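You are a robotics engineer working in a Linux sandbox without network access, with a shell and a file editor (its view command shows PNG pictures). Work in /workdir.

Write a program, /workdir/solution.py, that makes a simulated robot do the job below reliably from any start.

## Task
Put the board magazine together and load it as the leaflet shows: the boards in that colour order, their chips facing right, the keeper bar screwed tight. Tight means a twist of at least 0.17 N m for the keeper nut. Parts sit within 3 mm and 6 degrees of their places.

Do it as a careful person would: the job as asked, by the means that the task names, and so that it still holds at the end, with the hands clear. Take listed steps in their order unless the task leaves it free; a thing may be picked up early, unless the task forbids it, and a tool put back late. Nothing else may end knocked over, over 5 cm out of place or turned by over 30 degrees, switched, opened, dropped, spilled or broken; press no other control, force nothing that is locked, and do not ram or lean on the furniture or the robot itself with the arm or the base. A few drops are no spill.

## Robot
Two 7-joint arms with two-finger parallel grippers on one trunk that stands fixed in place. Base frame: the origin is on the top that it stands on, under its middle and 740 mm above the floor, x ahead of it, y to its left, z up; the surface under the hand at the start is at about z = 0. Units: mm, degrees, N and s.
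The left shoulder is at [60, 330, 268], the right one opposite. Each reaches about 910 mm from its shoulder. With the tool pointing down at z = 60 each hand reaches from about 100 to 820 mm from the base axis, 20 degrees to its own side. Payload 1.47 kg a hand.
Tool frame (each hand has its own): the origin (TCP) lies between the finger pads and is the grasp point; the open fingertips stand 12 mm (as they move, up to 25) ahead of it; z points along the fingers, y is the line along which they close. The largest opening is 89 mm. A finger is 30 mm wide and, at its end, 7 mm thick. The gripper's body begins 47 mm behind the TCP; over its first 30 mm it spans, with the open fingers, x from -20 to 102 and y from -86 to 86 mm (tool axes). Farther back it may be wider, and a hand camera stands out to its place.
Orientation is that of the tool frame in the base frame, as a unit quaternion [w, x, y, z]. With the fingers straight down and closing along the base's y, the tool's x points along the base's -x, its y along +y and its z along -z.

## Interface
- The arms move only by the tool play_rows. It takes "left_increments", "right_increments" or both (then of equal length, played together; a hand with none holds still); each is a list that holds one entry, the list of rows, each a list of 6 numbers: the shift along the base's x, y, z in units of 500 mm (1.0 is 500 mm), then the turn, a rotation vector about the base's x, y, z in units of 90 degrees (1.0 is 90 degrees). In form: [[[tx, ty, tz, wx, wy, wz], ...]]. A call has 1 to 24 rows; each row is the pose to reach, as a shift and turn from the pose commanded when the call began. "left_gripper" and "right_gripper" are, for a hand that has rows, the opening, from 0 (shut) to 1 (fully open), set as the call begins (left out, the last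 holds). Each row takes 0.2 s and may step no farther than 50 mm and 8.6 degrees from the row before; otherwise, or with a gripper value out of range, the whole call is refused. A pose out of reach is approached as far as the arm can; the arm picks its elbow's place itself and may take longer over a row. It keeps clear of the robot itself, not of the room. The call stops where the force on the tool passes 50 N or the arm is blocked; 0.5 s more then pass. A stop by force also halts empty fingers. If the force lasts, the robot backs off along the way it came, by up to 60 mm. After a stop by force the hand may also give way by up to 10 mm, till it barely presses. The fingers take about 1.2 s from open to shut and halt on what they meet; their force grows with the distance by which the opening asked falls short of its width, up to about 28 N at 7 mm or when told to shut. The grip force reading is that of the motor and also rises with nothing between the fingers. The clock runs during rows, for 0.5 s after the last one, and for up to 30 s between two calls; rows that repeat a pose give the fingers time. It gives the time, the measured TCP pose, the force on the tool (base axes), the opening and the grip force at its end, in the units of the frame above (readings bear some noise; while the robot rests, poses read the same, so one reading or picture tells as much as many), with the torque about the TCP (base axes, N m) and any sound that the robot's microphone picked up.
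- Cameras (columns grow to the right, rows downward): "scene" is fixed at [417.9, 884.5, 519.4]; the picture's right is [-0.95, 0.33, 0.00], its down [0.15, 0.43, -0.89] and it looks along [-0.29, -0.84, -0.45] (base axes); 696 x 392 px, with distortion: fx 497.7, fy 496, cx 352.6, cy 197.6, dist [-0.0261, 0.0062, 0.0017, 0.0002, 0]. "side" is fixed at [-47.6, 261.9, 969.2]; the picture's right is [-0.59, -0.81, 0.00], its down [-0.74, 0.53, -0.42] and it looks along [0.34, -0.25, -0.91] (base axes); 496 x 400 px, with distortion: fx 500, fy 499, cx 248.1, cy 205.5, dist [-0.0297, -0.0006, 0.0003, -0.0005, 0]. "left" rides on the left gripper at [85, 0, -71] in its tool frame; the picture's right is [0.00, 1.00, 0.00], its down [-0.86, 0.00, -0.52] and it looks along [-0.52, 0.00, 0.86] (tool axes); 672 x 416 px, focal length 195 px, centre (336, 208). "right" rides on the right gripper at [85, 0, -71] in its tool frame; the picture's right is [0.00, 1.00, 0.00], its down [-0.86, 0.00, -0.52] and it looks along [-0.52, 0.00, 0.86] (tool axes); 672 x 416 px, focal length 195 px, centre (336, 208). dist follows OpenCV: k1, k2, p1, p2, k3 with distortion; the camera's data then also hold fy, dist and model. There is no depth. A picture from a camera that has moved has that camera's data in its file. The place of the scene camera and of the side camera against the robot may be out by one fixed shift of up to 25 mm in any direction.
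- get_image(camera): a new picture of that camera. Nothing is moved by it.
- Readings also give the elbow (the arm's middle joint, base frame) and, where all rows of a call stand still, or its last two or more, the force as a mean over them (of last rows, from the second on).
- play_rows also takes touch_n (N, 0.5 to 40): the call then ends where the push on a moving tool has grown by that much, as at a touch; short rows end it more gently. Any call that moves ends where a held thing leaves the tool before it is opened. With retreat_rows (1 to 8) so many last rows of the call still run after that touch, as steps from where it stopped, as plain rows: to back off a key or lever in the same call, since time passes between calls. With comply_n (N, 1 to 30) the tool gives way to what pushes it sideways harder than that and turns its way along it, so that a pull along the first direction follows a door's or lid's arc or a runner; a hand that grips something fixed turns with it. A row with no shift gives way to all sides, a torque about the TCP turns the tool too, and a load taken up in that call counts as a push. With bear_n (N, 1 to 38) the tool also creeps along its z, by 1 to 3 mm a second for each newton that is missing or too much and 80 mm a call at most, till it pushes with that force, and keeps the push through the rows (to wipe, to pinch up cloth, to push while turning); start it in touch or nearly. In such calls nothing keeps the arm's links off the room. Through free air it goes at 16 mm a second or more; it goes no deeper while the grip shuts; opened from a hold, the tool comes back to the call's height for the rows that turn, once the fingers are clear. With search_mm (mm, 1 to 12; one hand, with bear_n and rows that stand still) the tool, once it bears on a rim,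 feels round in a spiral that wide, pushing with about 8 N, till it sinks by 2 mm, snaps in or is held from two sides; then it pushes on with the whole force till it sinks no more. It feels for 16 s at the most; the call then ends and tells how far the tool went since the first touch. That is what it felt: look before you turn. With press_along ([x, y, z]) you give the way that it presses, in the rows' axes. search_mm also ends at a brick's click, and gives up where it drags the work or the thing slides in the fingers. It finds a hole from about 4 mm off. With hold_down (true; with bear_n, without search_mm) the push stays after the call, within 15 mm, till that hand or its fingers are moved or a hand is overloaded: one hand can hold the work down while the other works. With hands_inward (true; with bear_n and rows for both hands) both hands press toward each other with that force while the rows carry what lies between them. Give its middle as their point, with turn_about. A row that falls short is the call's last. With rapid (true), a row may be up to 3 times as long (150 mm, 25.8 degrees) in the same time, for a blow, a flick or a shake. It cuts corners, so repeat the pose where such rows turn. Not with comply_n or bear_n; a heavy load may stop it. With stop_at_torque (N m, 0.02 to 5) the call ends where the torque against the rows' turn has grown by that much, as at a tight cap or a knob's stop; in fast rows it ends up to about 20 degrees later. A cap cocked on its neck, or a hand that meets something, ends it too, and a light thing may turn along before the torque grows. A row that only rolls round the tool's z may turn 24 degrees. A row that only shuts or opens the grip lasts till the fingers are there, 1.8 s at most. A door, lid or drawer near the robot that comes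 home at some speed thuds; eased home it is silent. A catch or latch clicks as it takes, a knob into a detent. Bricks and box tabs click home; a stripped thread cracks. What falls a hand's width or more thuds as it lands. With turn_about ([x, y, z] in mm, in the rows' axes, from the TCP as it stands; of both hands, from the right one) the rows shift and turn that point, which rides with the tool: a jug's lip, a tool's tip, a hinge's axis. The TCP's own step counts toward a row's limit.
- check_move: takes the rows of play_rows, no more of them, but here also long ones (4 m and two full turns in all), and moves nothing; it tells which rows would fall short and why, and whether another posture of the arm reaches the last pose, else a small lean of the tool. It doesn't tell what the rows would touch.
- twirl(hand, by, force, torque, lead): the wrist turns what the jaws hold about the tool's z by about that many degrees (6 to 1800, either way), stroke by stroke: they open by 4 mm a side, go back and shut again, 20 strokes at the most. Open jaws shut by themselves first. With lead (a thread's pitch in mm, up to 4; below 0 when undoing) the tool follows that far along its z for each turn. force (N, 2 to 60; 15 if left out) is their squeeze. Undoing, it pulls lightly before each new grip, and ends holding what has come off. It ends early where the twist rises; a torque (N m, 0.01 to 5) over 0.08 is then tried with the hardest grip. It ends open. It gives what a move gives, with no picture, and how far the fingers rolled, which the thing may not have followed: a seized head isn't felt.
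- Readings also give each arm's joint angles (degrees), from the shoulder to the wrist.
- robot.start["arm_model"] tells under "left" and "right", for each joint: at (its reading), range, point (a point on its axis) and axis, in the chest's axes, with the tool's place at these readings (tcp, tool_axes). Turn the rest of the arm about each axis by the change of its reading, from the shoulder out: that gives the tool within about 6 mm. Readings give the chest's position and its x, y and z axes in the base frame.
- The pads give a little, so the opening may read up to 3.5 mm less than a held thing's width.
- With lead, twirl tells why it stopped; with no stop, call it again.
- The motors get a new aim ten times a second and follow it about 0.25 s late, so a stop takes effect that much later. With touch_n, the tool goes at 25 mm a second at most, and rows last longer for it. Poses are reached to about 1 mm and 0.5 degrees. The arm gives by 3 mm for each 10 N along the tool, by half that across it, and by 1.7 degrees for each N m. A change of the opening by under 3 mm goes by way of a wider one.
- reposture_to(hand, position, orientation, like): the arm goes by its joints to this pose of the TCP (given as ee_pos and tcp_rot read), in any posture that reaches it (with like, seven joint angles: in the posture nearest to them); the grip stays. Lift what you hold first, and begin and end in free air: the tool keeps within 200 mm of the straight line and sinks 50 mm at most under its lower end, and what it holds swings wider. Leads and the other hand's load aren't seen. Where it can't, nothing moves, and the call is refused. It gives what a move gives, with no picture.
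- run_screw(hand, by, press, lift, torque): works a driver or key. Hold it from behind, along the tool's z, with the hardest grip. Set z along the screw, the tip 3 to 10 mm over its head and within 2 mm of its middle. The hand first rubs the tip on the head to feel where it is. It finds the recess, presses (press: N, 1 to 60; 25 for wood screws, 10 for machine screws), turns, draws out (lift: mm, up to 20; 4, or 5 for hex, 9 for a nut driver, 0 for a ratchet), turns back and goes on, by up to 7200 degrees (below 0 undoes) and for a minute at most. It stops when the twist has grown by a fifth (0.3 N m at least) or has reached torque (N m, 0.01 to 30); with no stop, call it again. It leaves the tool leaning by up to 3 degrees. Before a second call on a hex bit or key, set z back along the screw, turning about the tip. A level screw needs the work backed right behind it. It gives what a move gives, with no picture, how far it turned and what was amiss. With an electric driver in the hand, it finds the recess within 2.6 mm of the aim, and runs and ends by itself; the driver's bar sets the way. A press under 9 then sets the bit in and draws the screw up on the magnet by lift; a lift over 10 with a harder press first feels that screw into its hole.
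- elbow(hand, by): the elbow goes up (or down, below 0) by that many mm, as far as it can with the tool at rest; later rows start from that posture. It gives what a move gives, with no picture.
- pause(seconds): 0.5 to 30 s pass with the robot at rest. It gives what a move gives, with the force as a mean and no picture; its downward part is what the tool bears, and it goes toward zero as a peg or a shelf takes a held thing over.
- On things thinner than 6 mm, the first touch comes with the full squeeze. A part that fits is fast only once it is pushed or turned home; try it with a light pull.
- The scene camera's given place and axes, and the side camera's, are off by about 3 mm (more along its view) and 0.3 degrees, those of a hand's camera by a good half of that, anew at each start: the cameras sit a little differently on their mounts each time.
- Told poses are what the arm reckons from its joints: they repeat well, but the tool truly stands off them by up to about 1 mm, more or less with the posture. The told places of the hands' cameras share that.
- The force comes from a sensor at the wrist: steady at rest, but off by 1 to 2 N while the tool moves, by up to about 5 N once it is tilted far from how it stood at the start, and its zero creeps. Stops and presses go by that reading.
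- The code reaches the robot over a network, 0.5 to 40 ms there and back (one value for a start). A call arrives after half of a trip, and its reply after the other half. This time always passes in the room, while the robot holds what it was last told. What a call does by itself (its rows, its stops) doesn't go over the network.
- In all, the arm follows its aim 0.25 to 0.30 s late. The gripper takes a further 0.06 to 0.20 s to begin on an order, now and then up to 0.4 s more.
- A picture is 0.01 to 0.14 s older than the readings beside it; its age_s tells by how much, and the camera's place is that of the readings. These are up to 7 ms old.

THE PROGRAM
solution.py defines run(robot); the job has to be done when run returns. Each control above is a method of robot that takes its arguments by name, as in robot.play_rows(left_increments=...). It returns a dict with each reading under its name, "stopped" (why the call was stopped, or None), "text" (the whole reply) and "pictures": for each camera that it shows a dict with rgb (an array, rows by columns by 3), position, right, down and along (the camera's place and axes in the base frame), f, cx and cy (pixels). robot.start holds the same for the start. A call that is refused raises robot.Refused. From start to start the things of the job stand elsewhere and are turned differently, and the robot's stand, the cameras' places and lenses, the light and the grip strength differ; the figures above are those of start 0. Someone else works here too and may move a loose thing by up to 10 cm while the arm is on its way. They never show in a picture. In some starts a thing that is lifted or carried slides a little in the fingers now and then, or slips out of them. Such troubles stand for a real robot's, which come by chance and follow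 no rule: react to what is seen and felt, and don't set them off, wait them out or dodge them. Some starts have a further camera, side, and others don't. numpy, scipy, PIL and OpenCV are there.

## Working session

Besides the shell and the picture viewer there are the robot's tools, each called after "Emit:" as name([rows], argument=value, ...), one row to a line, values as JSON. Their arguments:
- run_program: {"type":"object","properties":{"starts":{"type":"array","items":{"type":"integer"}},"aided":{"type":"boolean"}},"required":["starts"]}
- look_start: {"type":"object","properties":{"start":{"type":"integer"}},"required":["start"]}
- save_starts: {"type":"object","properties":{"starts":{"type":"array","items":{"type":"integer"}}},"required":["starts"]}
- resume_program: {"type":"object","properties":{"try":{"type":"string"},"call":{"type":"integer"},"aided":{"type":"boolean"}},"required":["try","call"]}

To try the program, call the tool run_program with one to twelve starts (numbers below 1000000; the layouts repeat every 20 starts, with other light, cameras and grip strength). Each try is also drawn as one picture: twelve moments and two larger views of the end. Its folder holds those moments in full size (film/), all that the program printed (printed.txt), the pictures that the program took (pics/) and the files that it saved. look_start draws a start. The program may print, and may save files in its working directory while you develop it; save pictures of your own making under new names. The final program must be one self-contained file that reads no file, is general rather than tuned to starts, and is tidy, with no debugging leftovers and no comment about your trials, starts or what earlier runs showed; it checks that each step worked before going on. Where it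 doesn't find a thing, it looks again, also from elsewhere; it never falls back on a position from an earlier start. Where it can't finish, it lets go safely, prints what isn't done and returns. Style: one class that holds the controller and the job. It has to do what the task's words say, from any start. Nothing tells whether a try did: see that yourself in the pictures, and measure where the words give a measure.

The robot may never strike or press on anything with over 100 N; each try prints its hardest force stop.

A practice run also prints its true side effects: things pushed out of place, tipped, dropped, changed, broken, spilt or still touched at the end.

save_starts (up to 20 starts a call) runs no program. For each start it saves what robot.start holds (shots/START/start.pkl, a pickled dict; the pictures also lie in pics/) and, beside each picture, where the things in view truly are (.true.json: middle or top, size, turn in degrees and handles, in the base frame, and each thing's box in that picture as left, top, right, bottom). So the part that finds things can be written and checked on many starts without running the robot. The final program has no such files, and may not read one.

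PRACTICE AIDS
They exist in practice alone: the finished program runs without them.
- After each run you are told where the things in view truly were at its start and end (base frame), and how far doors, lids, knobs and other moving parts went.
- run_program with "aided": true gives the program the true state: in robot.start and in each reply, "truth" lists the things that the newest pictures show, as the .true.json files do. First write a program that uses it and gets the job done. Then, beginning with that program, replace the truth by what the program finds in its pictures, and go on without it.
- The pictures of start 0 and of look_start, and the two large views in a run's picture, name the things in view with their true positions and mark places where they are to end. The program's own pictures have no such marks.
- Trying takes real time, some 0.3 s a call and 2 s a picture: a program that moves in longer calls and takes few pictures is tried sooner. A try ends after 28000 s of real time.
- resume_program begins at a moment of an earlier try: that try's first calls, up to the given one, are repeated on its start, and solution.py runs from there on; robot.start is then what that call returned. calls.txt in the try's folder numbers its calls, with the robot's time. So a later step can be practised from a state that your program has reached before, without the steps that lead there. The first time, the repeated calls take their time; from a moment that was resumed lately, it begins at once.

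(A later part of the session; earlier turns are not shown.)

```bash
cd /workdir && sed -n 1,420p src/d_job.py
```

```text
# ---------------------------------------------------------------- the controller and the job

class MagazineBuilder:
    """An InterruptedError means that a step went amiss and is to be tried afresh; a RuntimeError ends the job."""

    def __init__(self, robot):
        self.robot, self.reading = robot, robot.start
        self.arms = {hand: arm_model(robot.start, hand) for hand in HANDS}
        self.aim = {hand: self.told(hand) for hand in HANDS}
        self.kit = {hand: np.eye(4) for hand in HANDS}
        self.mount = {hand: np.eye(4) for hand in HANDS}
        self.leaflet = joined()
        self.parts, self.order = [], []
        self.setbacks, self.caution, self.random = 0, 0.0, np.random.default_rng(0)

    # ------------------------------------------------------------ readings and plain moves

    def told(self, hand):
        """The tool's pose in the base frame."""
        w, x, y, z = self.reading[hand + '_tcp_rot']
        return frame(self.reading[hand + '_ee_pos'], *Rotation.from_quat([x, y, z, w]).as_matrix().T)

    def tool(self, hand):
        """The tool's pose in the kit's frame."""
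        return inverse(self.kit[hand]) @ self.told(hand)

    def joints(self, hand):
        return np.array(self.reading[hand + '_joint angles'], float)

    def opening(self, hand):
        return min(max(self.reading[hand + '_opening'], 0), FULL_OPENING)

    def load(self, hand):
        """The part that the hand holds, or None."""
        return next((item for item in self.parts if item.hand == hand), None)

    def setback(self, what):
        """The error for a plan that did not work. After each one, plans are chosen with more variety."""
        self.setbacks += 1
        return InterruptedError(what)

    def variety(self):
        """A cost that is added by chance, so that a plan that failed is not simply repeated."""
        return self.random.uniform(0, 3 * self.setbacks)

    def call(self, control, **arguments):
        """Runs a control and takes in its readings. Gives why it stopped, if it did."""
        try:
            self.reading = getattr(self.robot, control)(**arguments)
        except self.robot.Refused as refusal:
            self.aim = {hand: self.told(hand) for hand in HANDS}
            raise self.setback(f'a move was refused: {refusal}') from refusal
        stop = self.reading['stopped'] or ''
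        for hand in HANDS:
            lag = step_between(self.aim[hand], self.told(hand))
            self.aim[hand] = stepped(self.aim[hand], lag * (1 if stop or length(lag) > 1.5 else 0.3))
        for item in filter(None, map(self.load, HANDS)):
            item.pose = self.tool(item.hand) @ item.hold
            if self.opening(item.hand) < 0.4 * item.grasp.width:
                hand, item.hand, item.sure = item.hand, None, False
                self.grip(hand, 12)
                raise InterruptedError(f'the {item.kind.name} slipped out')
        return stop

    def move(self, hand, *poses, opening=None, pace=45.0, **options):
        """Leads the tool straight through the poses, at most pace mm a row. Gives why it stopped, if it did."""
        path = path_through([self.aim[hand], *(self.kit[hand] @ pose for pose in poses)], pace)
        path = path[1:] + path[-1:]
        if opening is not None:
            options[hand + '_gripper'] = min(opening / FULL_OPENING, 1.0)
        for first in range(0, len(path), 22):
            some = path[first:first + 22]
            rows = [(step_between(self.aim[hand], pose) / (500, 500, 500, 90, 90, 90)).tolist() for pose in some]
            options[hand + '_increments'], self.aim[hand] = [rows], some[-1]
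            stop = self.call('play_rows', **options)
            if stop and 'touch_n' in options:
                return stop
            if length(step_between(some[-1], self.told(hand))) > 5:
                self.caution += 4
                raise self.setback(f'the {hand} arm did not get there: {stop or "it fell short"}')
        return ''

    def grip(self, hand, opening):
        self.call('play_rows', **{hand + '_increments': [[[0.0] * 6]],
                                  hand + '_gripper': min(opening / FULL_OPENING, 1.0)})

    def bear(self, hand, force, rows, **options):
        """Presses straight down with a steady force."""
        self.call('play_rows', **{hand + '_increments': [[[0.0] * 6] * rows]}, bear_n=force, press_along=[0, 0, -1],
                  **options)
        self.aim[hand] = shift(z=-0.3 * max(self.reading[hand + '_contact_force'][2], 0)) @ self.told(hand)

    # ------------------------------------------------------------ what is in the way

    def things(self, *without):
        """All that is known to stand on the table."""
        items = [item for item in self.parts if item.pose is not None and not any(item is other for other in without)]
        return joined(KIT, KIT_FITTINGS, self.leaflet, *(placed(item.pose, item.solids) for item in items))

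    def body(self, hand, joints=None):
        """One arm from its foot to the fingers, as it stands now or at some joint angles."""
        arm = self.arms[hand]
        tool = self.told(hand) if joints is None else forward(arm, joints)[0]
        links = arm_solids(arm, self.joints(hand) if joints is None else joints)
        return placed(inverse(self.kit[hand]), joined(links, placed(tool, hand_solids(self.opening(hand)))))

    def surroundings(self, hand, *without, other=None):
        """What a hand has to keep off: the things, and the rest of the robot, with the other arm as it stands now
        or at some joint angles."""
        return SimpleNamespace(things=self.things(self.load(hand), *without),
                               robot=joined(placed(inverse(self.kit[hand]), STAND), self.body(OTHER[hand], other)))

    def room(self, hand, joints, around, most, opening=None):
        """The gap that the arm keeps at some joint angles, up to the most that matters. The gap of what it carries
        counts by half; that to the robot threefold, as the robot keeps clear of itself anyway."""
        arm, item, kit = self.arms[hand], self.load(hand), inverse(self.kit[hand])
        links, tool = placed(kit, arm_solids(arm, joints)), kit @ forward(arm, joints)[0]
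        gripper = placed(tool, hand_solids(opening or self.opening(hand)))
        moving, far = joined(links[2:], gripper), most / 3 + self.caution
        own = min(clearance(moving, around.robot, far), clearance(gripper, links[:3], far))
        gap = min(clearance(moving, around.things, most), 3 * (own - self.caution))
        if item:
            others = joined(around.things, around.robot, links[:3])
            gap = min(gap, clearance(placed(tool @ item.hold, item.solids), others, 2 * most) / 2)
        return gap

    def reach(self, hand, *poses):
        """The joint angles at the last of the poses, if the arm can go through them with its elbow up."""
        arm = self.arms[hand]
        joints = posture(arm, self.kit[hand] @ poses[0])
        if joints is None or abs(joints[6]) > 163:
            return None
        for pose in poses[1:]:
            joints = None if joints is None else follow(arm, self.kit[hand] @ pose, joints, 12)
        return joints

    def free_at(self, hand, pose, around, margin):
        joints = self.reach(hand, pose)
        return joints is not None and self.room(hand, joints, around, margin + 1) >= margin

    # ------------------------------------------------------------ longer ways

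    def route(self, hand, goal, opening):
        """The poses of a way to the goal: up, across with evenly turning joints, and down, as low as can be. Where
        no height will do, ways that first back off along the tool or bend are tried. None if there is no way."""
        arm, kit, start, around = self.arms[hand], self.kit[hand], self.tool(hand), self.surroundings(hand)

        def passes(poses, joints, margin):
            """The joint angles at the end of the poses, if the arm keeps the margin all along."""
            for pose in poses if joints is not None else ():
                joints = follow(arm, kit @ pose, joints, 12)
                if joints is None or self.room(hand, joints, around, 13, opening) < margin:
                    return None
            return joints

        def leg(pose, back, height):
            corner = pose @ shift(z=-back)
            return [pose, corner, shift(z=max(height - corner[2, 3], 0)) @ corner]

        now, final = follow(arm, kit @ start, self.joints(hand), limit=0), self.reach(hand, goal)
        if now is None or final is None:
            return None
        leaving, random = min(1, self.room(hand, now, around, 4, opening) - 3), self.random
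        for boldness, rise in product(range(10), range(0, 400, 25)):
            height, bow = min(start[2, 3], goal[2, 3]) + rise, random.normal(size=7) * 2.5 * boldness
            up, down = (leg(pose, random.choice((0, 60, 130)) if boldness else 0, height) for pose in (start, goal))
            end = passes(down[-1:], final, 12)
            begin = None if end is None else passes(path_through(up, 20), now, leaving)
            if begin is None:
                continue
            turning, distance = np.abs(end - begin) + 3 * np.abs(bow), length((up[-1] - down[-1])[:3, 3])
            across = [inverse(kit) @ forward(arm, begin + share * (end - begin) + np.sin(np.pi * share) * bow)[0]
                      for share in np.linspace(0, 1, 2 * int(max(turning.max() / 6.5, distance / 36)) + 3)]
            if passes(path_through(down[::-1], 20), passes(across, begin, 12), 0) is not None:
                return [up[1], *across[::2], down[1]]
        return None

    def raise_elbow(self, hand):
        """Undoes the sideways drift that long ways give the elbow, if there is room for that."""
        now, best = self.joints(hand), posture(self.arms[hand], self.told(hand))
        if best is None or not 18 < np.abs(best - now).max() < 120:
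            return
        around = self.surroundings(hand)
        if all(self.room(hand, joints, around, 21) > 20 for joints in np.linspace(now, best, 7)):
            self.call('reposture_to', hand=hand, position=list(self.reading[hand + '_ee_pos']),
                      orientation=list(self.reading[hand + '_tcp_rot']), like=best.tolist())

    def travel(self, hand, goal, opening=None, make_room=True):
        """Goes to a pose round all that is in the way. The other hand makes room if it is idle and
        stands in the way there or a little lower."""
        other, joints = OTHER[hand], self.reach(hand, goal)
        make_room = make_room and not self.load(other)
        if make_room and joints is not None and (
                self.caution or clearance(swept(self.body(hand, joints)[3:]), self.body(other), 15) < 15):
            self.park(other)
        self.raise_elbow(hand)
        way = self.route(hand, goal, max(opening or 0, self.opening(hand)))
        if way:
            self.move(hand, *way, goal, opening=opening)
            self.raise_elbow(hand)
        elif make_room:
            self.park(other)
            self.travel(hand, goal, opening, False)
        else:
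            raise self.setback(f'the {hand} hand has no free way')

    def park(self, hand):
        """High up, where the other arm can pass below, and with the shoulder turned out of its way."""
        pose = inverse(self.kit[hand]) @ forward(self.arms[hand], PARKED)[0]
        if length(step_between(self.tool(hand), pose)) > 10:
            self.travel(hand, pose, make_room=False)

    # ------------------------------------------------------------ looking

    def register(self, hand, view, kit, spread, least=0.55):
        """Matches a picture to the kit, starting from a guess at the kit's place. Tells whether that worked."""
        def assume(pose):
            self.kit[hand], view.pose = pose, inverse(pose) @ view.told @ self.mount[hand]
            view.robot = joined(placed(inverse(pose), STAND), *map(self.body, HANDS))

        before = self.kit[hand]
        assume(shift(*kit[:2, 3]) @ turn(z=heading(kit)))
        correction, seen = fit_pose([view], KIT, self.things()[len(KIT):], np.eye(4), spread, spacing=4.0)
        assume(self.kit[hand] @ correction if seen > least else before)
        return seen > least

    def look(self, hand):
        """A picture from the hand's camera. It also tells that arm anew where the kit is."""
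        view = make_view(self.robot.get_image(camera=hand)['pictures'][hand])
        view.matched = any(self.register(hand, view, self.kit[hand], spread) for spread in (
            (2, 2, 1.2, 0.15, 0.15, 0.3), (6, 6, 2, 0.25, 0.25, 1.2)))
        if not view.matched and view.pose[2, 3] > 150:
            self.seek_kit(hand, view)
        for item in filter(None, map(self.load, HANDS)):
            item.pose = self.tool(item.hand) @ item.hold
        return view

    def seek_kit(self, hand, view):
        """Seeks the kit all over the picture. What does not stand on it stays where it is."""
        before = self.kit[hand]
        view.pose = view.told @ self.mount[hand]
        view.matched = self.register(hand, view, find_kit(view), (5, 5, 2, 0.25, 0.25, 1.2), 0.65)
        change = inverse(self.kit[hand]) @ before
        self.kit[OTHER[hand]] = self.kit[OTHER[hand]] @ inverse(change)
        self.leaflet = placed(change, self.leaflet)
        for item in self.parts:
            if item.pose is not None and item.pose[2, 3] < 14:
                item.pose = change @ item.pose

    def overview(self, hand):
        """Three pictures of the table from high up, with the camera turned a different way in each."""
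        views, side = [], SIDE[hand]
        for x, y, yaw in ((300, 150, 0), (330, 330, -90), (300, 270, -180)):
            pose = shift(x, side * y, 390) @ turn(z=side * yaw) @ DOWN
            self.travel(hand, inverse(self.kit[hand]) @ pose, FULL_OPENING)
            views.append(self.look(hand))
        self.park(hand)
        return [view for view in views if view.matched]

    def look_around(self, target, distance):
        """Up to three pictures of a spot with the TCP about that far off, and the camera on another side in each."""
        views, around = [], {hand: self.surroundings(hand, other=PARKED) for hand in HANDS}
        last = None
        for yaw in (180, 60, -60):
            choices = []
            for hand, (x, y), spin, back in product(
                    HANDS, ((0, 0), (25, 0), (-25, 0), (0, 25), (0, -25)), (0, 30), (0, 50, 110, 190)):
                pose = shift(*target) @ turn(x=x, y=y) @ turn(z=yaw + spin) @ DOWN @ shift(z=-distance - back)
                eye = (pose @ CAMERA)[:3, 3]
                hidden = (1 - cast(eye, (target - eye)[None], around[hand].things)[0][0]) * length(target - eye) > 35
                choices.append((abs(x + y) / 25 + back / 40 + 4 * hidden + (hand != last) + self.variety(), hand, pose))
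            best = SimpleNamespace(cost=np.inf)
            for cost, hand, pose in sorted(choices, key=lambda choice: choice[0]):
                joints = self.reach(hand, pose) if cost < best.cost else None
                if joints is not None and cost + 2 * strain(joints) < best.cost and self.room(
                        hand, joints, around[hand], 31, FULL_OPENING) > 30:
                    best = SimpleNamespace(cost=cost + 2 * strain(joints), hand=hand, pose=pose)
            if best.cost < np.inf:
                last = best.hand
                self.travel(last, best.pose, FULL_OPENING)
                views.append(self.look(last))
        return views

    def station(self, hand, target):
        """Puts the idle hand where its camera sees a pose from the side, as nearly face on as it can,
        with the hand clear above its own camera and out of the working hand's way."""
        around = self.surroundings(hand)
        around.robot = joined(around.robot, swept(self.body(OTHER[hand])[4:]))
        bearings = sorted((turn(z=SIDE[hand] * angle)[:3, 0] for angle in (80, 65, 50, 35, 100, 115, 130, 145)),
                          key=lambda bearing: -abs(bearing @ target[:3, 1]) - 0.3 * bearing[0])
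        for bearing, distance, rise in product(bearings, (240, 290), (50, 100)):
            eye = target[:3, 3] + distance * bearing
            eye[2] = max(eye[2], 125) + rise
            along = unit(target[:3, 3] - eye)
            right = unit(np.cross(Z, along))
            pose = frame(eye, right, np.cross(along, right), along) @ inverse(CAMERA)
            if self.free_at(hand, pose, around, 22):
                near = length(step_between(self.tool(hand), pose)) < 50
                if not near or self.room(hand, self.joints(hand), around, 16) < 15:
                    self.travel(hand, pose, 70, False)
                return
        self.park(hand)

    def look_with_both(self):
        return [self.look(hand) for hand in HANDS]

    def identify(self, item, views):
        """Seeks the part all over the pictures, and in its places; tells whether it was found."""
        known, kind = self.things(item), item.kind
        for view in views:
            compare(view, known)
        bulk = solid(*kind.half, item.solids['paint'][0], kind is NUT)[0]
        guesses = [pose @ flip for pose in search_poses(views, bulk) for flip in (np.eye(4), *kind.flips)]
        places = [place for place in (item.store, item.goal) if place is not None]
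        found = []
        for pose, seen, support in ranked_fits(views, item.solids, known, guesses + places, (2.5, 2.5, 2.5, 4, 4, 4)):
            solids = placed(pose, item.solids)
            if seen > 0.4 and support > 60 and clearance(solids, known) < 5 and clearance(solids, GROUND) > -3:
                pose = pose @ turn(x=180) if not kind.flips and pose[2, 2] < 0 else pose
                found.append((support * (1 + seen) * (1 + 0.3 * any(is_near(pose, place) for place in places)), pose))
        if not found:
            return False
        score, pose = max(found, key=lambda fit: fit[0])
        pivot = shift(*pose[:3, 3])
        if item.store is not None and is_near(pose, item.store):
            pose = item.store
        elif kind is NUT:
            rest, seen, support = ranked_fits(views, item.solids, known, rests_of_nut(pose[:3, 3], known),
                                              (2, 2, 0.3, 0.5, 0.5, 15), pivot)[0]
            pose = rest if support * (1 + seen) > 0.9 * score else pose
        elif not any(is_near(pose, place) for place in places):
            flipped = [pose @ flip for flip in (np.eye(4), *kind.flips)]
            pose = best_by_edges(views, item.solids, known, flipped, (1.5, 1.5, 1.5, 2, 2, 2), pivot)[0]
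        item.pose = pose
        return True

    def locate(self, item):
        """Looks where the part was last seen, from afar if it was in the air then, and closely at what is found.
        Where it is not there, looks over the whole table."""
        wide_looks = 0
        for _ in range(8):
            if item.pose is None:
                wide_looks += 1
                if wide_looks > 2:
                    break
                self.identify(item, [view for hand in HANDS for view in self.overview(hand)])
                continue
            close, spot = clearance(placed(item.pose, item.solids), self.things(item)) < 5, item.pose[:3, 3]
            views = self.look_around(*(spot, 50 + 0.8 * item.kind.half[0]) if close else (spot * (1, 1, 0), 230))
            item.pose = None
            if self.identify(item, views) and (
                    item.pose is item.store or close and length(item.pose[:3, 3] - spot) < 50):
                item.sure = True
                return
        raise RuntimeError(f'the {item.kind.name} is nowhere to be seen')

    # ------------------------------------------------------------ choosing a grasp

    def tightness(self, hand, joints, around, opening):
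        """A cost for a posture: how near the arm comes to the robot and, but for its fingers, to the things."""
        if joints is None:
            return np.inf
        body = self.body(hand, joints)
        robot = self.room(hand, joints, SimpleNamespace(things=joined(), robot=around.robot), 90, opening) / 3
        things = clearance(joined(body[3:6], body[-6:]), around.things, 30)
        return np.inf if robot < 4 or things < 1 else (30 - robot) ** 2 / 100 + (30 - things) ** 2 / 200

    def choose_seat(self, item, hand, grasp, hold, wrist, goals=None):
        """Which way round to put the part in, and how far above its seat the fingers must stop; or None."""
        around, gripper, seats = self.surroundings(hand, item, other=PARKED), hand_solids(grasp.width + 6), []
        kind = item.kind
        for goal in goals or [item.goal @ turn(z=yaw) for yaw in kind.turns]:
            tool = goal @ inverse(hold)
            if lean_of(tool @ DOWN) > 70:
                continue
            gaps = [clearance(placed(shift(z=z) @ tool, gripper), around.things, 2) for z in range(kind.drop + 25)]
            drop = max((z + 1 for z, gap in enumerate(gaps) if gap < 0.7), default=0)
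            joints = self.reach(hand, shift(z=kind.stroke + 25) @ tool, shift(z=drop) @ tool)
            tight = self.tightness(hand, joints, around, grasp.width + 6)
            if drop <= kind.drop and tight < np.inf:
                cost = drop / 6 + abs(joints[6] - wrist) / 150 + strain(joints) + tight + self.variety()
                seats.append(SimpleNamespace(goal=goal, drop=drop, cost=cost))
        return min(seats, key=lambda seat: seat.cost, default=None)

    def choose_opening(self, item, grasp, tool):
        """How wide the fingers should be on their way to a grasp, with a cost for how tight that is; or None."""
        obstacles, openings = self.things(item), []
        if clearance(placed(tool, hand_solids(grasp.width)), obstacles, 1) < -0.6:
            return None
        for slack in {min(slack, item.kind.slack) for slack in (18, 10, 4.5)}:
            opening = min(grasp.width + slack, FULL_OPENING)
            gap = min(clearance(placed(tool @ shift(z=-back), hand_solids(opening)), obstacles, 4)
                      for back in (2.5, 15, 35, 60))
            if gap > -1.5:
                openings.append((8 / slack + (4 - gap) ** 2 / 2.5, opening))
        return min(openings, default=None)

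    def choose_grasp(self, item, pose, hands, other=PARKED):
        """The best hand, grasp and opening for the part at a pose, or None. The other arm's joint angles are given.
        A grasp with which the part cannot be put in comes last, and never where the other hand holds the part."""
        around = {hand: self.surroundings(hand, item, other=other) for hand in hands}
        best, steepest = SimpleNamespace(cost=np.inf), 100 if item.hand else 70
        ways = [(grasp.cost + lean_of(pose @ grasp.pose @ DOWN) / 20 + 40 * (not grasp.placing) + self.variety(), grasp)
                for grasp in item.kind.grasps if lean_of(pose @ grasp.pose @ DOWN) < steepest]
        for cost, grasp in sorted(ways, key=lambda way: way[0]):
            tool = pose @ grasp.pose
            choice = self.choose_opening(item, grasp, tool) if cost < best.cost else None
            for hand in hands if choice and cost + choice[0] < best.cost else ():
                stops = [tool @ shift(z=-HOVER), tool] + [shift(z=50) @ tool] * (not item.hand)
                postures = [self.reach(hand, *stops[:count + 1]) for count in range(len(stops))]
                tight = max(self.tightness(hand, joints, around[hand], choice[1]) for joints in postures)
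                joints = postures[1]
                if tight == np.inf:
                    continue
                total = (cost + choice[0] + tight + strain(joints) + abs(joints[6] - self.joints(hand)[6]) / 400
                         + 2 * (SIDE[hand] * pose[1, 3] < -100))
                if total < best.cost and grasp.placing:
                    seat = self.choose_seat(item, hand, grasp, inverse(grasp.pose), joints[6])
```

```bash
cd /workdir && sed -n 421,820p src/d_job.py
```

```text
                    total += seat.cost if seat else np.inf if item.hand else 40
                elif total < best.cost:
                    total += np.inf if item.hand else crowding(item.kind, grasp)
                if total < best.cost:
                    best = SimpleNamespace(cost=total, hand=hand, grasp=grasp, opening=choice[1])
        return best if best.cost < np.inf else None

    # ------------------------------------------------------------ picking up

    def confirm(self, item, view):
        """Refines the part's pose by a picture from just above it, and which way a board faces."""
        known, guesses, pivot = self.things(item), [item.pose], foot_of(item)
        if pivot is None:
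            pivot, spread = shift(*item.pose[:3, 3]), (2, 2, 1.5 if item.hand else 0.2, 0.4, 0.4, 1.5)
        else:
            spread = (1, 0.2, 0.3, 4, 0.3, 0.3)
            if item.kind is BOARD:
                guesses.append(item.pose @ turn(z=180))
        compare(view, known)
        pose, seen, support = ranked_fits([view], item.solids, known, guesses, spread, pivot)[0]
        if seen < 0.35 or support <= 0 and not item.hand:
            item.sure = item.hand is not None
            raise InterruptedError(f'the {item.kind.name} is not where it was')
        turned = length(step_between(item.pose, pose)[3:]) > 90
        item.pose = pose
        if item.hand:
            item.hold = inverse(self.tool(item.hand)) @ pose
        if turned:
            raise InterruptedError(f'the {item.kind.name} faces the other way')

    def take(self, item, plan):
        """Closes a hand on the part, be it on the table or in the other hand."""
        hand, grasp, giver = plan.hand, plan.grasp, item.hand
        self.travel(hand, steadied(item) @ grasp.pose @ shift(z=-HOVER), max(plan.opening, grasp.width + 14))
        self.confirm(item, self.look(hand))
        pose = steadied(item)
        tool, top = pose @ grasp.pose, (0, 0, item.kind.half[2])
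        if foot_of(item) is not None and grasp.placing:
            astride = tool @ shift(z=moved(inverse(grasp.pose), top)[2] + 7 - fingertip(plan.opening))
            askew = shift(*(moved(item.pose, top) - moved(pose, top)))
            self.move(hand, askew @ astride @ shift(z=-15))
            self.move(hand, askew @ astride, pace=4, touch_n=6)
            self.move(hand, astride, astride, astride, opening=plan.opening)
        else:
            self.move(hand, tool @ shift(z=-35), tool @ shift(z=-18), opening=plan.opening, pace=10)
        self.move(hand, tool, pace=3, touch_n=6)
        short = moved(inverse(self.tool(hand)), tool[:3, 3])[2]
        if short < 5:
            self.grip(hand, 0)
        if short >= 5 or not -4 < self.opening(hand) - grasp.width < 3:
            self.let_go(hand, plan.opening)
            item.sure = giver is not None
            raise self.setback(f'the fingers did not get hold of the {item.kind.name}')
        off = untwist(inverse(self.tool(hand)) @ tool) * (1, 0, 1, 0, 1, 0)
        item.hand, item.grasp, item.hold = hand, grasp, twist(off) @ inverse(grasp.pose)
        if giver:
            self.let_go(giver, self.opening(giver) + 16, 90)
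        else:
            self.move(hand, shift(z=25) @ self.tool(hand), pace=10)

    def let_go(self, hand, opening, back=HOVER):
        item = self.load(hand)
        if item:
            item.hand = None
        self.grip(hand, opening)
        self.move(hand, self.tool(hand) @ shift(z=-back), pace=15)

    def choose_meeting(self, item):
        """A pose in which the hand holds the part between the arms such that the other can see and take it."""
        giver, taker, side = item.hand, OTHER[item.hand], SIDE[item.hand]
        around, spots = self.surroundings(giver, other=PARKED), []
        for yaw, lean, roll in product((0, 30, 60), (90, 60, 30), range(0, 360, 30)):
            held = turn(z=side * yaw) @ turn(x=-side * lean) @ DOWN @ turn(z=roll) @ item.hold
            awkward = 4 * (1 + held[:3, 2] @ unit(np.array((0.2, 0.4 * side, -0.9))))
            for x, y, z in product((300, 380), (60, -20, 140), (260, 330)) if awkward < 2.7 else ():
                pose = inverse(self.kit[giver]) @ frame((x, -side * y, z), *held[:3, :3].T)
                tool = pose @ inverse(item.hold)
                joints = self.reach(giver, tool, tool @ shift(z=-90))
                if joints is not None and self.room(giver, joints, around, 31) > 30:
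                    hidden = 2 * abs(pose[2, 1]) * item.kind.thin
                    spots.append((strain(joints) + abs(joints[4]) / 60 + awkward + hidden + self.variety(), pose, tool))
        for _, pose, tool in sorted(spots, key=lambda spot: spot[0])[:40]:
            joints = self.reach(giver, tool)
            if self.free_at(giver, tool, around, 30) and self.choose_grasp(item, pose, [taker], joints):
                return tool
        return None

    def hand_over(self, item):
        """Holds the part between the arms, looks which way round it is, and takes it with the other hand."""
        giver, taker = item.hand, OTHER[item.hand]
        meeting = self.choose_meeting(item)
        if meeting is None:
            return self.lay_down(item)
        self.travel(giver, meeting)
        self.station(taker, item.pose)
        views = self.look_with_both()
        guesses = [item.pose @ flip for flip in (np.eye(4), *item.kind.flips)]
        item.pose = best_by_edges(views, item.solids, self.things(item), guesses, (3, 1, 3, 2, 4, 2), self.tool(giver))[0]
        item.hold = inverse(self.tool(giver)) @ item.pose
        plan = self.choose_grasp(item, item.pose, [taker], self.joints(giver))
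        if plan is None:
            raise self.setback(f'the {item.kind.name} has to be held another way')
        self.take(item, plan)

    # ------------------------------------------------------------ putting in

    def check_hold(self, item):
        """Sees with both cameras how the part sits in the fingers. The pads leave it free only to slide and turn
        between them; a nut may have turned far."""
        views, tool, known = self.look_with_both(), self.tool(item.hand), self.things(item)
        tilt, pads = 0.12 if item.kind.thin else 1, tool @ shift(z=15)
        near, far = (fit_pose(views, item.solids, known, item.pose, (free, 0.7, free, tilt, free, tilt), pads)
                     for free in (1.5, 6))
        pose, seen = far if far[1] > near[1] + 0.08 else near
        if item.kind is NUT:
            guesses = [stepped(pose, np.r_[0, 0, 0, angle * tool[:3, 1]]) for angle in range(0, 360, 20)]
            pose, seen = best_by_edges(views, item.solids, known, guesses, (2, 0.7, 2, 2, 6, 2), pads)
        if seen < 0.35:
            raise self.setback(f'the {item.kind.name} cannot be made out in the fingers')
        turned = lean_of(inverse(item.pose) @ pose)
        item.pose, item.hold = pose, inverse(tool) @ pose
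        if turned > 12:
            raise InterruptedError(f'the {item.kind.name} has turned in the fingers')

    def line_up(self, item, seat):
        """Brings the held part just above its seat, by what the cameras show."""
        for gap in (10, 6, 6):
            self.check_hold(item)
            error = step_between(seat.goal, item.pose)
            self.move(item.hand, shift(z=item.kind.stroke + gap) @ seat.goal @ inverse(item.hold), pace=12)
            if gap < 10 and length(error[:2]) < 1.2 and length(error[3:]) < (4 if item.kind is NUT else 1):
                return

    def lower(self, item, seat):
        """Lets the part down into its seat, and tells whether it went in. A thin part that catches is first
        shifted the way the rim pushes it; after that the hand feels for the seat in a spiral."""
        hand, kind = item.hand, item.kind
        remedies = ['shift'] * 2 * kind.thin + ['feel'] * 2 * kind.search
        bottom, over = seat.drop or -3, seat.goal @ inverse(item.hold)

        def height():
            return item.pose[2, 3] - seat.goal[2, 3]

        for _ in range(8):
            if length((over @ item.hold - seat.goal)[:2, 3]) > 4.5:
                return False
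            if not self.move(hand, shift(z=bottom) @ over, pace=2, touch_n=5):
                return True
            caught = height()
            if caught > seat.drop + 1.5:
                self.bear(hand, 8, 4)
            if height() < seat.drop + 1.5:
                return True
            if caught - height() > 1.5:
                continue
            if height() < kind.stroke - kind.needed or not remedies:
                break
            across = (self.kit[hand] @ seat.goal)[:3, 1] @ self.reading[hand + '_contact_force']
            if remedies.pop(0) == 'shift' and (abs(across) > 0.8 or not kind.search):
                over = shift(*np.sign(across) * 0.8 * seat.goal[:3, 1]) @ over
                self.move(hand, shift(z=height() + 4) @ over)
            else:
                self.bear(hand, 10, 2, search_mm=3)
                over = shift(z=-height()) @ self.tool(hand)
        return height() < kind.stroke - kind.needed

    def put_in(self, item):
        """Carries the held part to its seat, lowers it and lets go. If it is held badly, gets a new hold."""
        hand, kind = item.hand, item.kind
        if not item.grasp.placing:
            return self.hand_over(item)
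        seat = self.choose_seat(item, hand, item.grasp, item.hold, self.joints(hand)[6])
        if seat:
            self.travel(hand, shift(z=kind.stroke + 25) @ seat.goal @ inverse(item.hold))
            face = heading(self.tool(hand)) + 90 * (kind is NUT)
            self.station(OTHER[hand], shift(*seat.goal[:3, 3] + kind.stroke * Z) @ turn(z=face))
            self.line_up(item, seat)
            seat = self.choose_seat(item, hand, item.grasp, item.hold, 0, [seat.goal])
        if seat is None:
            return self.lay_down(item)
        if not self.lower(item, seat):
            self.move(hand, shift(z=kind.stroke + 15) @ self.tool(hand), pace=10)
            raise self.setback(f'the {kind.name} did not go in')
        self.let_go(hand, item.grasp.width + 6)
        item.pose = seat.goal
        self.inspect(item)

    def inspect(self, item):
        """Measures how the part stands after it was let go."""
        views = self.look_with_both()
        item.pose, seen = fit_pose(views, item.solids, self.things(item), item.pose, (1, 0.7, 5, 1.2, 2, 0.5))
        item.sure = seen > 0.35

    def press_home(self, item):
        """Presses the part down with shut fingers, and so feels whether it is all the way in."""
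        top, shut = item.goal @ shift(z=item.kind.half[2] + fingertip(0)), hand_solids(0)
        ways = [(hand, top @ turn(z=yaw) @ DOWN) for hand in HANDS for yaw in (0, 90, 180, 270)]
        ways = [(hand, tool) for hand, tool in ways if clearance(placed(tool, shut), self.things(item), 2) > 1
                and self.tightness(hand, self.reach(hand, tool), self.surroundings(hand, other=PARKED), 1) < np.inf]
        if ways:
            hand, tool = min(ways, key=lambda way: length(step_between(self.tool(way[0]), way[1])))
            self.travel(hand, shift(z=error_of(item)[0][2] + 25) @ tool, 0)
            self.bear(hand, 10, 24)
            item.sure = abs((self.tool(hand) - tool)[2, 3]) < 3.5
            item.pose = item.goal if item.sure else item.pose
            self.move(hand, tool @ shift(z=-HOVER), pace=15)

    def lay_down(self, item):
        """Lowers the held part onto a free spot of the table beside the kit, and lets it go."""
        hand, side = item.hand, SIDE[item.hand]
        around, self.setbacks = self.surroundings(hand, other=PARKED), self.setbacks + 1
        for y, x, yaw in product((470, 520, 420), (60, 160, -20), (90, 0, 180, 270)):
            lean = 35 * (item.kind.thin and abs(item.hold[1, 1]) > 0.7)
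            tool = shift(x, side * y, 400) @ turn(z=yaw) @ turn(x=lean) @ DOWN
            load = joined(placed(tool @ item.hold, item.solids), placed(tool, hand_solids(self.opening(hand))))
            rest = shift(z=-clearance(load, GROUND[:1], 500))
            if clearance(placed(rest, load), around.things[around.things['paint'] != 'table']) > 30 and all(
                    self.free_at(hand, shift(z=z) @ rest @ tool, around, 12) for z in (30, 90)):
                self.travel(hand, shift(z=30) @ rest @ tool)
                self.move(hand, shift(z=-4) @ rest @ tool, pace=3, touch_n=5)
                item.sure = False
                return self.let_go(hand, min(self.opening(hand) + 30, FULL_OPENING))
        raise RuntimeError(f'there is no room to lay the {item.kind.name} down')

    def install(self, item):
        """Brings a part from wherever it is to its place, starting afresh after each mishap."""
        self.setbacks, self.caution, pressed = 0, 0.0, False
        for _ in range(20):
            try:
                if item.hand:
                    pressed = False
                    self.put_in(item)
                elif not item.sure:
                    self.locate(item)
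                elif is_home(item):
                    item.pose = shift(*error_of(item)[0] * item.kind.play) @ item.goal
                    return
                elif stands_high(item) and not pressed:
                    pressed = True
                    self.press_home(item)
                else:
                    plan = self.choose_grasp(item, steadied(item), HANDS)
                    if plan is None:
                        raise RuntimeError(f'the {item.kind.name} lies where no hand can take it')
                    self.take(item, plan)
            except InterruptedError as mishap:
                print(f'{mishap}; trying again')
        raise RuntimeError(f'the {item.kind.name} could not be put in')

    def tighten(self, nut):
        """Runs a nut that stands on its stud down to the bar and twists it tight."""
        on_stud = shift(*nut.goal[:2, 3], nut.pose[2, 3]) @ turn(z=180) @ DOWN @ shift(z=4.5 - fingertip(24))
        options = [(strain(joints), hand) for hand in HANDS
                   for joints in [self.reach(hand, on_stud @ shift(z=-HOVER), on_stud)] if joints is not None]
        if not options:
            raise RuntimeError('a stud is out of reach')
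        hand = min(options)[1]
        self.park(OTHER[hand])
        self.travel(hand, on_stud @ shift(z=-HOVER), 38)
        self.look(hand)
        self.move(hand, on_stud @ shift(z=-18))
        self.move(hand, on_stud, pace=4, touch_n=6)
        tight = any('rose to the torque' in self.call('twirl', hand=hand, by=1800, force=15, torque=NUT_TWIST, lead=1)
                    for _ in range(3))
        self.let_go(hand, 38)
        nut.pose = shift(*nut.goal[:2, 3], NUT_HOME)
        self.station(OTHER[hand], nut.pose)
        self.inspect(nut)
        return tight and nut.sure and nut.pose[2, 3] < NUT_HOME + 2

    # ------------------------------------------------------------ the job

    def take_stock(self):
        """Finds the kit, the leaflet and the parts, and learns how the cameras sit on the hands."""
        self.walls = [part(WALL, wall_solids(), shift(146 + 17.4 * s, 0, 8) @ turn(z=-90 * s) @ turn(x=3) @ shift(z=36),
                           shift(WALL_X * s, 0, 50) @ turn(z=-90 * s)) for s in (-1, 1)]
        self.plates = [part(PLATE, plate_solids(), shift(-36, 225 * s, 30) @ turn(z=90)) for s in SIDES]
        self.boards = [part(BOARD, board_solids('robot'), shift(x, y * s, 8) @ turn(x=4) @ shift(z=44))
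                       for s in SIDES for y in (200, 280) for x in (46, 126)]
        self.bar = part(BAR, bar_solids(), shift(88, 0, 20) @ turn(z=90), shift(z=121) @ turn(z=90))
        self.nuts = [part(NUT, nut_solids(), None) for _ in SIDES]
        self.parts = [*self.walls, *self.plates, *self.boards, self.bar, *self.nuts]
        views = []
        for hand in HANDS:
            own = self.overview(hand)
            if len(own) < 2:
                own += self.overview(hand)
            if len(own) < 2:
                raise RuntimeError('the kit is nowhere to be seen')
            self.mount[hand] = calibrate(own)
            self.kit[hand] = own[-1].told @ self.mount[hand] @ inverse(own[-1].pose)
            views += own
        self.read_order(views)
        self.read_racks(views)
        for nut in self.nuts:
            self.identify(nut, views)

    def read_order(self, views):
        """Reads the leaflet in all pictures, and from closer by till two readings agree."""
        readings = list(filter(None, map(read_leaflet, views)))
        for x, y in ((100, -100), (130, -30), (130, -170), (70, 40), (130, 110), (70, -240)):
            hand = 'right' if moved(self.kit['right'], (x, y, 0))[1] < 60 else 'left'
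            pose = shift(x, y, 300) @ turn(y=-12) @ DOWN
            if self.reach(hand, pose) is None:
                continue
            self.travel(hand, pose, FULL_OPENING)
            reading = read_leaflet(self.look(hand))
            if reading:
                self.leaflet = placed(reading[0], LEAFLET)
                if any(reading[1] == other[1] for other in readings):
                    self.order = reading[1]
                    return print('the leaflet shows', ', '.join(self.order))
                readings.append(reading)
        raise RuntimeError('the leaflet could not be read')

    def read_racks(self, views):
        """The colour of each board, by the vote of the pictures in which nothing hides it."""
        for board in self.boards:
            points = moved(board.pose, [(x, 0, z) for x in (-14, -7, 0, 7, 14) for z in (20, 27, 34, 40)])
            known = self.things(board)
            votes = [colour_at(view, points) for view in views if
                     (cast(view.pose[:3, 3], points - view.pose[:3, 3], joined(known, view.robot))[0] > 1).all()]
            if not set(votes) & set(COLOURS):
                votes = [colour_at(view, points) for view in self.look_around(board.pose[:3, 3], 130)]
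            board.colour = max(COLOURS, key=votes.count)
            board.solids = board_solids(board.colour)
        if sorted(board.colour for board in self.boards) != sorted(self.order):
            raise RuntimeError('the boards in the racks do not match the leaflet')

    def across_walls(self, y, z):
        """The place of a plate or a board that spans the walls as they truly stand."""
        near, far = (wall.pose[1, 3] for wall in self.walls)
        return shift(0, y + (near + far) / 2, z) @ turn(z=np.degrees((far - near) / (2 * WALL_X)))

    def build_walls(self):
        for wall in self.walls:
            self.install(wall)

    def fit_plates(self):
        for plate, side in zip(self.plates, SIDES):
            plate.goal = self.across_walls(side * PLATE_Y, 64)
            self.install(plate)

    def load_boards(self):
        """The left four and then the right four, each from the middle outward. A board comes from the far
        rack if it can, which leaves the near hand free to watch it."""
        for groove in (3, 2, 1, 0, 4, 5, 6, 7):
            board = min((board for board in self.boards if board.goal is None and board.colour == self.order[groove]),
                        key=lambda board: (board.pose[1, 3] * GROOVES[groove] > 0, -abs(board.pose[1, 3])))
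            board.goal = self.across_walls(GROOVES[groove], 72)
            self.install(board)

    def lay_bar(self):
        self.install(self.bar)

    def screw_nuts(self):
        self.nuts.sort(key=lambda nut: np.inf if nut.pose is None else -nut.pose[1, 3])
        for nut, side in zip(self.nuts, SIDES):
            nut.goal = shift(0, side * STUD_Y, NUT_STARTED)
            for _ in range(3):
                self.install(nut)
                try:
                    if self.tighten(nut):
                        break
                except InterruptedError as mishap:
                    print(f'{mishap}; trying again')
            else:
                raise RuntimeError('a keeper nut could not be tightened')

    def clear_hands(self):
        """Lays down what a hand still holds, and parks both hands."""
        for hand in sorted(HANDS, key=lambda hand: self.load(hand) is None):
            for _ in range(3):
                try:
                    if self.load(hand):
                        self.lay_down(self.load(hand))
                    self.park(hand)
                    break
                except (RuntimeError, InterruptedError) as trouble:
                    print(trouble)

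    def do_job(self):
        steps = [('taking stock', self.take_stock), ('the walls', self.build_walls),
                 ('the end plates', self.fit_plates), ('the boards', self.load_boards),
                 ('the keeper bar', self.lay_bar), ('the keeper nuts', self.screw_nuts)]
        try:
            while steps:
                steps[0][1]()
                steps.pop(0)
            print('the magazine is built, loaded and screwed tight')
        except (RuntimeError, InterruptedError) as trouble:
            print(f'stopped, as {trouble}. Not done:', ', '.join(name for name, _ in steps))
        self.clear_hands()


def run(robot):
    MagazineBuilder(robot).do_job()
```

```bash
cd /workdir && cat debug_tail.py mockall.sh dev.py t_id.py lg.sh; wc -l mock.py
```

```text
# ---- development only: logging
import pickle, time, traceback
np.set_printoptions(precision=1, suppress=True, linewidth=200)
_LOG = open(globals().get('LOGNAME', 'log.txt'), 'w')
_VIEWS = []
_B = [None]
def _log(*a): print(f"{_B[0].reading['t']:7.1f} {time.process_time():5.0f}", *a, file=_LOG, flush=True)
def _name(it): return it.kind.name.split()[-1] + str([i for i, p in enumerate(_B[0].parts) if p is it][0])
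def _p(T): return None if T is None else untwist(T)
def _wrap(name, before=None, after=None):
    inner = getattr(MagazineBuilder, name)
    def outer(self, *a, **k):
        _B[0] = self
        if before: before(self, *a, **k)
        try: r = inner(self, *a, **k)
        except (InterruptedError, RuntimeError) as e:
            if not getattr(e, 'logged', 0): _log('!!', name, e); e.logged = 1
            raise
        if after: after(self, r, *a, **k)
        return r
    setattr(MagazineBuilder, name, outer)
def _after_call(self, r, control, **k):
    h = k.get('hand') or ('left' if 'left_increments' in k else 'right'); R = self.reading
    o = {x: v for x, v in k.items() if 'increments' not in x and x not in ('hand', 'press_along', 'position', 'orientation', 'like') and 'gripper' not in x}
    if r or o or control[0] == 'r' or length(R[h + '_contact_force']) > 3 or h + '_gripper' in k:
        _log('   ', h[0], control[:5], o or '', self.tool(h)[:3, 3], 'F', R[h + '_contact_force'], 'op', R[h + '_opening'], [round(j) for j in R[h + '_joint angles']], r[:110], R.get('fingers rolled', ''))
_wrap('call', after=_after_call)
def _after_look(self, v, hand):
    _VIEWS.append(dict(t=self.reading['t'], hand=hand, rgb=v.raw, told=v.told, pose=v.pose, robot=v.robot, focal=v.focal, centre=v.centre, leaflet=self.leaflet,
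                       parts=[(p.kind.name, getattr(p, 'colour', None), p.pose, p.hand) for p in self.parts], truth=v.truth, kit=self.kit[hand]))
    _log('  look', len(_VIEWS) - 1, hand[0], v.matched, v.pose[:3, 3], 'kit', np.array2string(_p(self.kit[hand]), precision=2))
_wrap('look', after=_after_look)
_mv = make_view
def make_view(picture):
    v = _mv(picture); v.raw = picture['rgb']; v.truth = None; return v
_fp = fit_pose
def fit_pose(views, solids, others, guess, spread, pivot=None, spacing=2.0):
    pose, seen = _fp(views, solids, others, guess, spread, pivot, spacing)
    caller = traceback.extract_stack(limit=2)[0].name
    if (caller == 'inspect' or traceback.extract_stack(limit=3)[0].name == 'check_hold' and caller == '<genexpr>') or (caller == 'register' and seen < 0.7):
        _log('  fit', caller, len(views), round(seen, 2), 'moved', _p(inverse(guess) @ pose), 'at', _p(pose))
    return pose, seen
_lk = ranked_fits
def ranked_fits(views, solids, known, guesses, spread, pivot=None):
    R = _lk(views, solids, known, guesses, spread, pivot)
    for r in R[:1 + (len(R) > 2)]: _log('  likeliest', len(views), len(guesses), _p(r[0]), 'lean', round(lean_of(r[0])), round(r[1], 2), round(r[2]))
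    return R
_cal = calibrate
def calibrate(views):
    m = _cal(views); _log('mount', np.array2string(_p(m), precision=2), [np.array2string(_p(v.told @ m @ inverse(v.pose)), precision=2) for v in views]); return m
_wrap('install', before=lambda s, it: _log('INSTALL', _name(it), getattr(it, 'colour', ''), 'goal', _p(it.goal)), after=lambda s, r, it: _log('HOME', _name(it), error_of(it)[0], round(error_of(it)[1], 1)))
_wrap('take', before=lambda s, it, p: _log('take', _name(it), p.hand, 'cost', round(p.cost, 1), 'op', p.opening, 'w', p.grasp.width, 'tip', moved(p.grasp.pose, (0, 0, fingertip(p.grasp.width))), 'z', (it.pose @ p.grasp.pose)[:3, 2] * 10, 'x', (it.pose @ p.grasp.pose)[:3, 0] * 10))
_wrap('lower', before=lambda s, it, seat: _log('lower drop', seat.drop, 'hold change', _p(it.grasp.pose @ it.hold)), after=lambda s, r, it, seat: _log('lowered', r, step_between(seat.goal, it.pose)))
for _n in ('locate', 'hand_over', 'tighten', 'lay_down', 'press_home'): _wrap(_n, before=lambda s, it, n=_n: _log(n.upper(), _name(it)), after=lambda s, r, it, n=_n: _log(n, 'gave', r, _p(it.pose)))
_wrap('park', before=lambda s, h: _log('park', h))
_wrap('read_racks', after=lambda s, r, v: _log('racks', [b.colour for b in s.boards], s.order))
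def run(robot):
    b = _B[0] = MagazineBuilder(robot)
    try: b.do_job()
    finally:
        for v in _VIEWS: v['rgb'] = cv2.imencode('.jpg', v['rgb'], [cv2.IMWRITE_JPEG_QUALITY, 97, cv2.IMWRITE_JPEG_SAMPLING_FACTOR, 0x111111])[1]
        pickle.dump(_VIEWS, open(globals().get('VIEWNAME', 'views.pkl'), 'wb'))
def _why(self, r, hand, goal, opening):
    if r is not None: return
    final = self.reach(hand, goal)
    if final is None: return _log('  noroute: goal out of reach', hand, _p(goal))
    A = self.surroundings(hand); O = joined(A.things, A.robot); out = []
    for J in (self.joints(hand), final):
        B = self.body(hand, J)[2:]; gaps = np.array([[clearance(B[i:i+1], O[j:j+1], 20) for j in range(len(O))] for i in range(len(B))])
        i, j = np.unravel_index(gaps.argmin(), gaps.shape)
        out += [J.round(), 'room', round(self.room(hand, J, A, 30, opening), 1), 'piece', i, 'vs', O['paint'][j], O['box'][j, :3, 3], gaps.min().round(1), '|']
    _log('  noroute', hand, 'from', self.tool(hand)[:3, 3], 'to', goal[:3, 3], *out)
_wrap('route', after=_why)
_be = best_by_edges
def best_by_edges(views, solids, known, guesses, spread, pivot):
    F = [fit_pose(views, solids, known, g, spread, pivot) for g in guesses]; S = [edge_score(views, placed(f[0], solids), known) for f in F]
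    k = int(np.argmax(S)); _log('  edges', len(views), k, np.round(S).astype(int), _p(F[k][0]), 'lean', round(lean_of(F[k][0])), round(F[k][1], 2)); return F[k]
_mvi = MagazineBuilder.move
def _move(self, hand, *poses, **k):
    try: return _mvi(self, hand, *poses, **k)
    except InterruptedError as e:
        if 'did not get' in str(e): _log('!! move', e, 'goal', _p(poses[-1]), 'at', _p(self.tool(hand)), self.joints(hand).round(), self.joints(OTHER[hand]).round(), self.reading['text'][:200].replace('\n', ' ')); e.logged = 1
        raise
MagazineBuilder.move = _move
for _n in ('put_in', 'travel'): _wrap(_n)
#!/bin/bash
# mockall.sh "args1" "args2" ...
cd /workdir; export OMP_NUM_THREADS=1 OPENBLAS_NUM_THREADS=1
printf '%s\n' "$@" | xargs -P2 -I{} sh -c 'python3 mock.py {} 2>&1 | grep -v -E "leaflet shows|hand (left|right) wall1[01] -[123]" | grep -v -E "hand (left|right) fixed -1" | uniq -c | sed -E "s/ +/ /g" | cut -c1-200 > "m/out_$(echo {} | tr " :" "__").txt"'
import pickle,sys,time,importlib.util,glob
open('/workdir/_core.py','w').write(''.join(open(f).read() for f in sorted(glob.glob('/workdir/src/[a-z]_*.py'))))
from _core import *
np.set_printoptions(precision=2,suppress=True,linewidth=200)
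from truth import truth
def start(s): return pickle.load(open(f'/workdir/shots/{s}/start.pkl','rb'))
def origin(s):
    b=[t for t in truth(s) if t['name']=='keeper bar'][0]['centre']; return np.array([b[0]-88,b[1],0.])
def tpose(p,R): return frame(p,*np.array(R).T)
def qpose(p,q): return tpose(p,Rotation.from_quat([*q[1:],q[0]]).as_matrix())
def initial():
    P=[]
    for x,y,c in [(46,-200,'green'),(46,-280,'green'),(126,-280,'blue'),(126,-200,'red'),(126,280,'green'),(46,280,'blue'),(126,200,'blue'),(46,200,'red')]:
        P.append((shift(x,y,8)@turn(x=4)@shift(z=44),board_solids(c)))
    for s in (1,-1): P.append((shift(-36,s*225,30)@turn(z=90),plate_solids()))
    P.append((shift(129.5,0,44)@turn(z=90),wall_solids())); P.append((shift(162.5,0,44)@turn(z=-90),wall_solids()))
    P.append((shift(88,0,20)@turn(z=90),bar_solids()))
    return P
def draw(view,solids,others,sc=2,sp=3,im=None,col=(0,255,255)):
    if im is None: im=cv2.resize(np.clip(255*(view.rgb[:,:,::-1]/255)**.8,0,255).astype(np.uint8),None,fx=sc,fy=sc,interpolation=cv2.INTER_CUBIC)
    for p in outline(view,solids,others,sp)[1]:
        q=np.round((p+.5)*sc-.5).astype(int); im[max(q[1],0):q[1]+1+(sc>1),max(q[0],0):q[0]+1+(sc>1)]=col
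    return im
def from_truth(t,O):
    n=t['name']; c=np.array(t['centre'])-O
    if 'wall' in n:
        T=shift(*c)@turn(z=t['yaw'])@shift(y=1.5); return T,wall_solids()
    if 'plate' in n: return shift(*c)@turn(z=t['yaw']),plate_solids()
    if 'finished board' in n:
        T=shift(*c)@turn(z=t['yaw'])@turn(x=4 if t['tilt']>=4 else 0)@shift(y=1.65); return T,board_solids(n.split()[0])
    if n=='keeper bar': return shift(*c)@turn(z=90),bar_solids()
    if n=='keeper nut': return shift(*c),nut_solids()
def crop_montage(ims,cols):
    while len(ims)%cols: ims.append(ims[0]*0)
    return np.vstack([np.hstack(ims[i:i+cols]) for i in range(0,len(ims),cols)])
KINDS={k.name:k for k in (WALL,PLATE,BOARD,BAR,NUT)}
def solids_of(name,col): return {'wall':wall_solids,'end plate':plate_solids,'keeper bar':bar_solids,'keeper nut':nut_solids}[name]() if name!='board' else board_solids(col or 'robot')
_RUNS={}
def load(run,k):
    if run not in _RUNS: _RUNS[run]=pickle.load(open(f'/workdir/runs/{run}/views.pkl' if '_' in run else f'/workdir/m/views{run}.pkl','rb'))
    d=_RUNS[run][k]; T=d['told']
    v=make_view(dict(rgb=cv2.imdecode(d['rgb'],1),position=T[:3,3],right=T[:3,0],down=T[:3,1],along=T[:3,2],f=d['focal'],cx=d['centre'][0]+.5,cy=d['centre'][1]+.5))
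    v.pose,v.robot,v.leaflet,v.kit,v.hand,v.t=d['pose'],d['robot'],d['leaflet'],d['kit'],d['hand'],d['t']
    v.parts=[SimpleNamespace(kind=KINDS[n],solids=solids_of(n,c),pose=p,hand=h,colour=c) for n,c,p,h in d['parts']]
    return v
def things(v,*wo): return joined(KIT,KIT_FITTINGS,v.leaflet,*(placed(p.pose,p.solids) for i,p in enumerate(v.parts) if p.pose is not None and i not in wo))
def crop(v,im,at,sc,w,h):
    c=((project(v,np.array(at,float))[0]+.5)*sc).astype(int); c=np.clip(c,0,im.shape[1::-1])+800; im=cv2.copyMakeBorder(im,800,800,800,800,0)
    return im[c[1]-h//2:c[1]+h//2,c[0]-w//2:c[0]+w//2]
def label(im,t): return cv2.putText(im.copy(),str(t),(4,14),0,.5,(255,255,255),1)
from dev import *
from plan import R
def ident(run,ks,i):
    V=[load(run,k) for k in ks]; r=R(); r.start=dict(start(0)); b=MagazineBuilder(r)
    b.leaflet=V[-1].leaflet; b.parts=[part(p.kind,p.solids,p.pose) for p in V[-1].parts]; it=b.parts[i]; it.pose=None; it.store=shift(146-17.4,0,8)@turn(z=90)@turn(x=3)@shift(z=36) if i==0 else None
    t=time.time(); ok=b.identify(it,V); print(run,ks,ok,ok and (untwist(it.pose),round(lean_of(it.pose))),round(time.time()-t,1)); return it,V
if __name__=='__main__':
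    for run in ('015_start44','015_start47','015_start56'):
        ident(run,range(8,11),0)
    ident('015_start44',range(14,20),0); ident('015_start51',range(15,18),0)
#!/bin/bash
# lg.sh file from to [regex-exclude]
awk -v a=${2:-0} -v b=${3:-1e9} '$1>=a && $1<=b' $1 | grep -Ev "${4:-elbow|  look|park}" | sed -E 's/F \[0, 0, 0\] //; s/ +/ /g; s/\[ /[/g; s/ \]/]/g' | cut -c1-${W:-190}
140 mock.py
```

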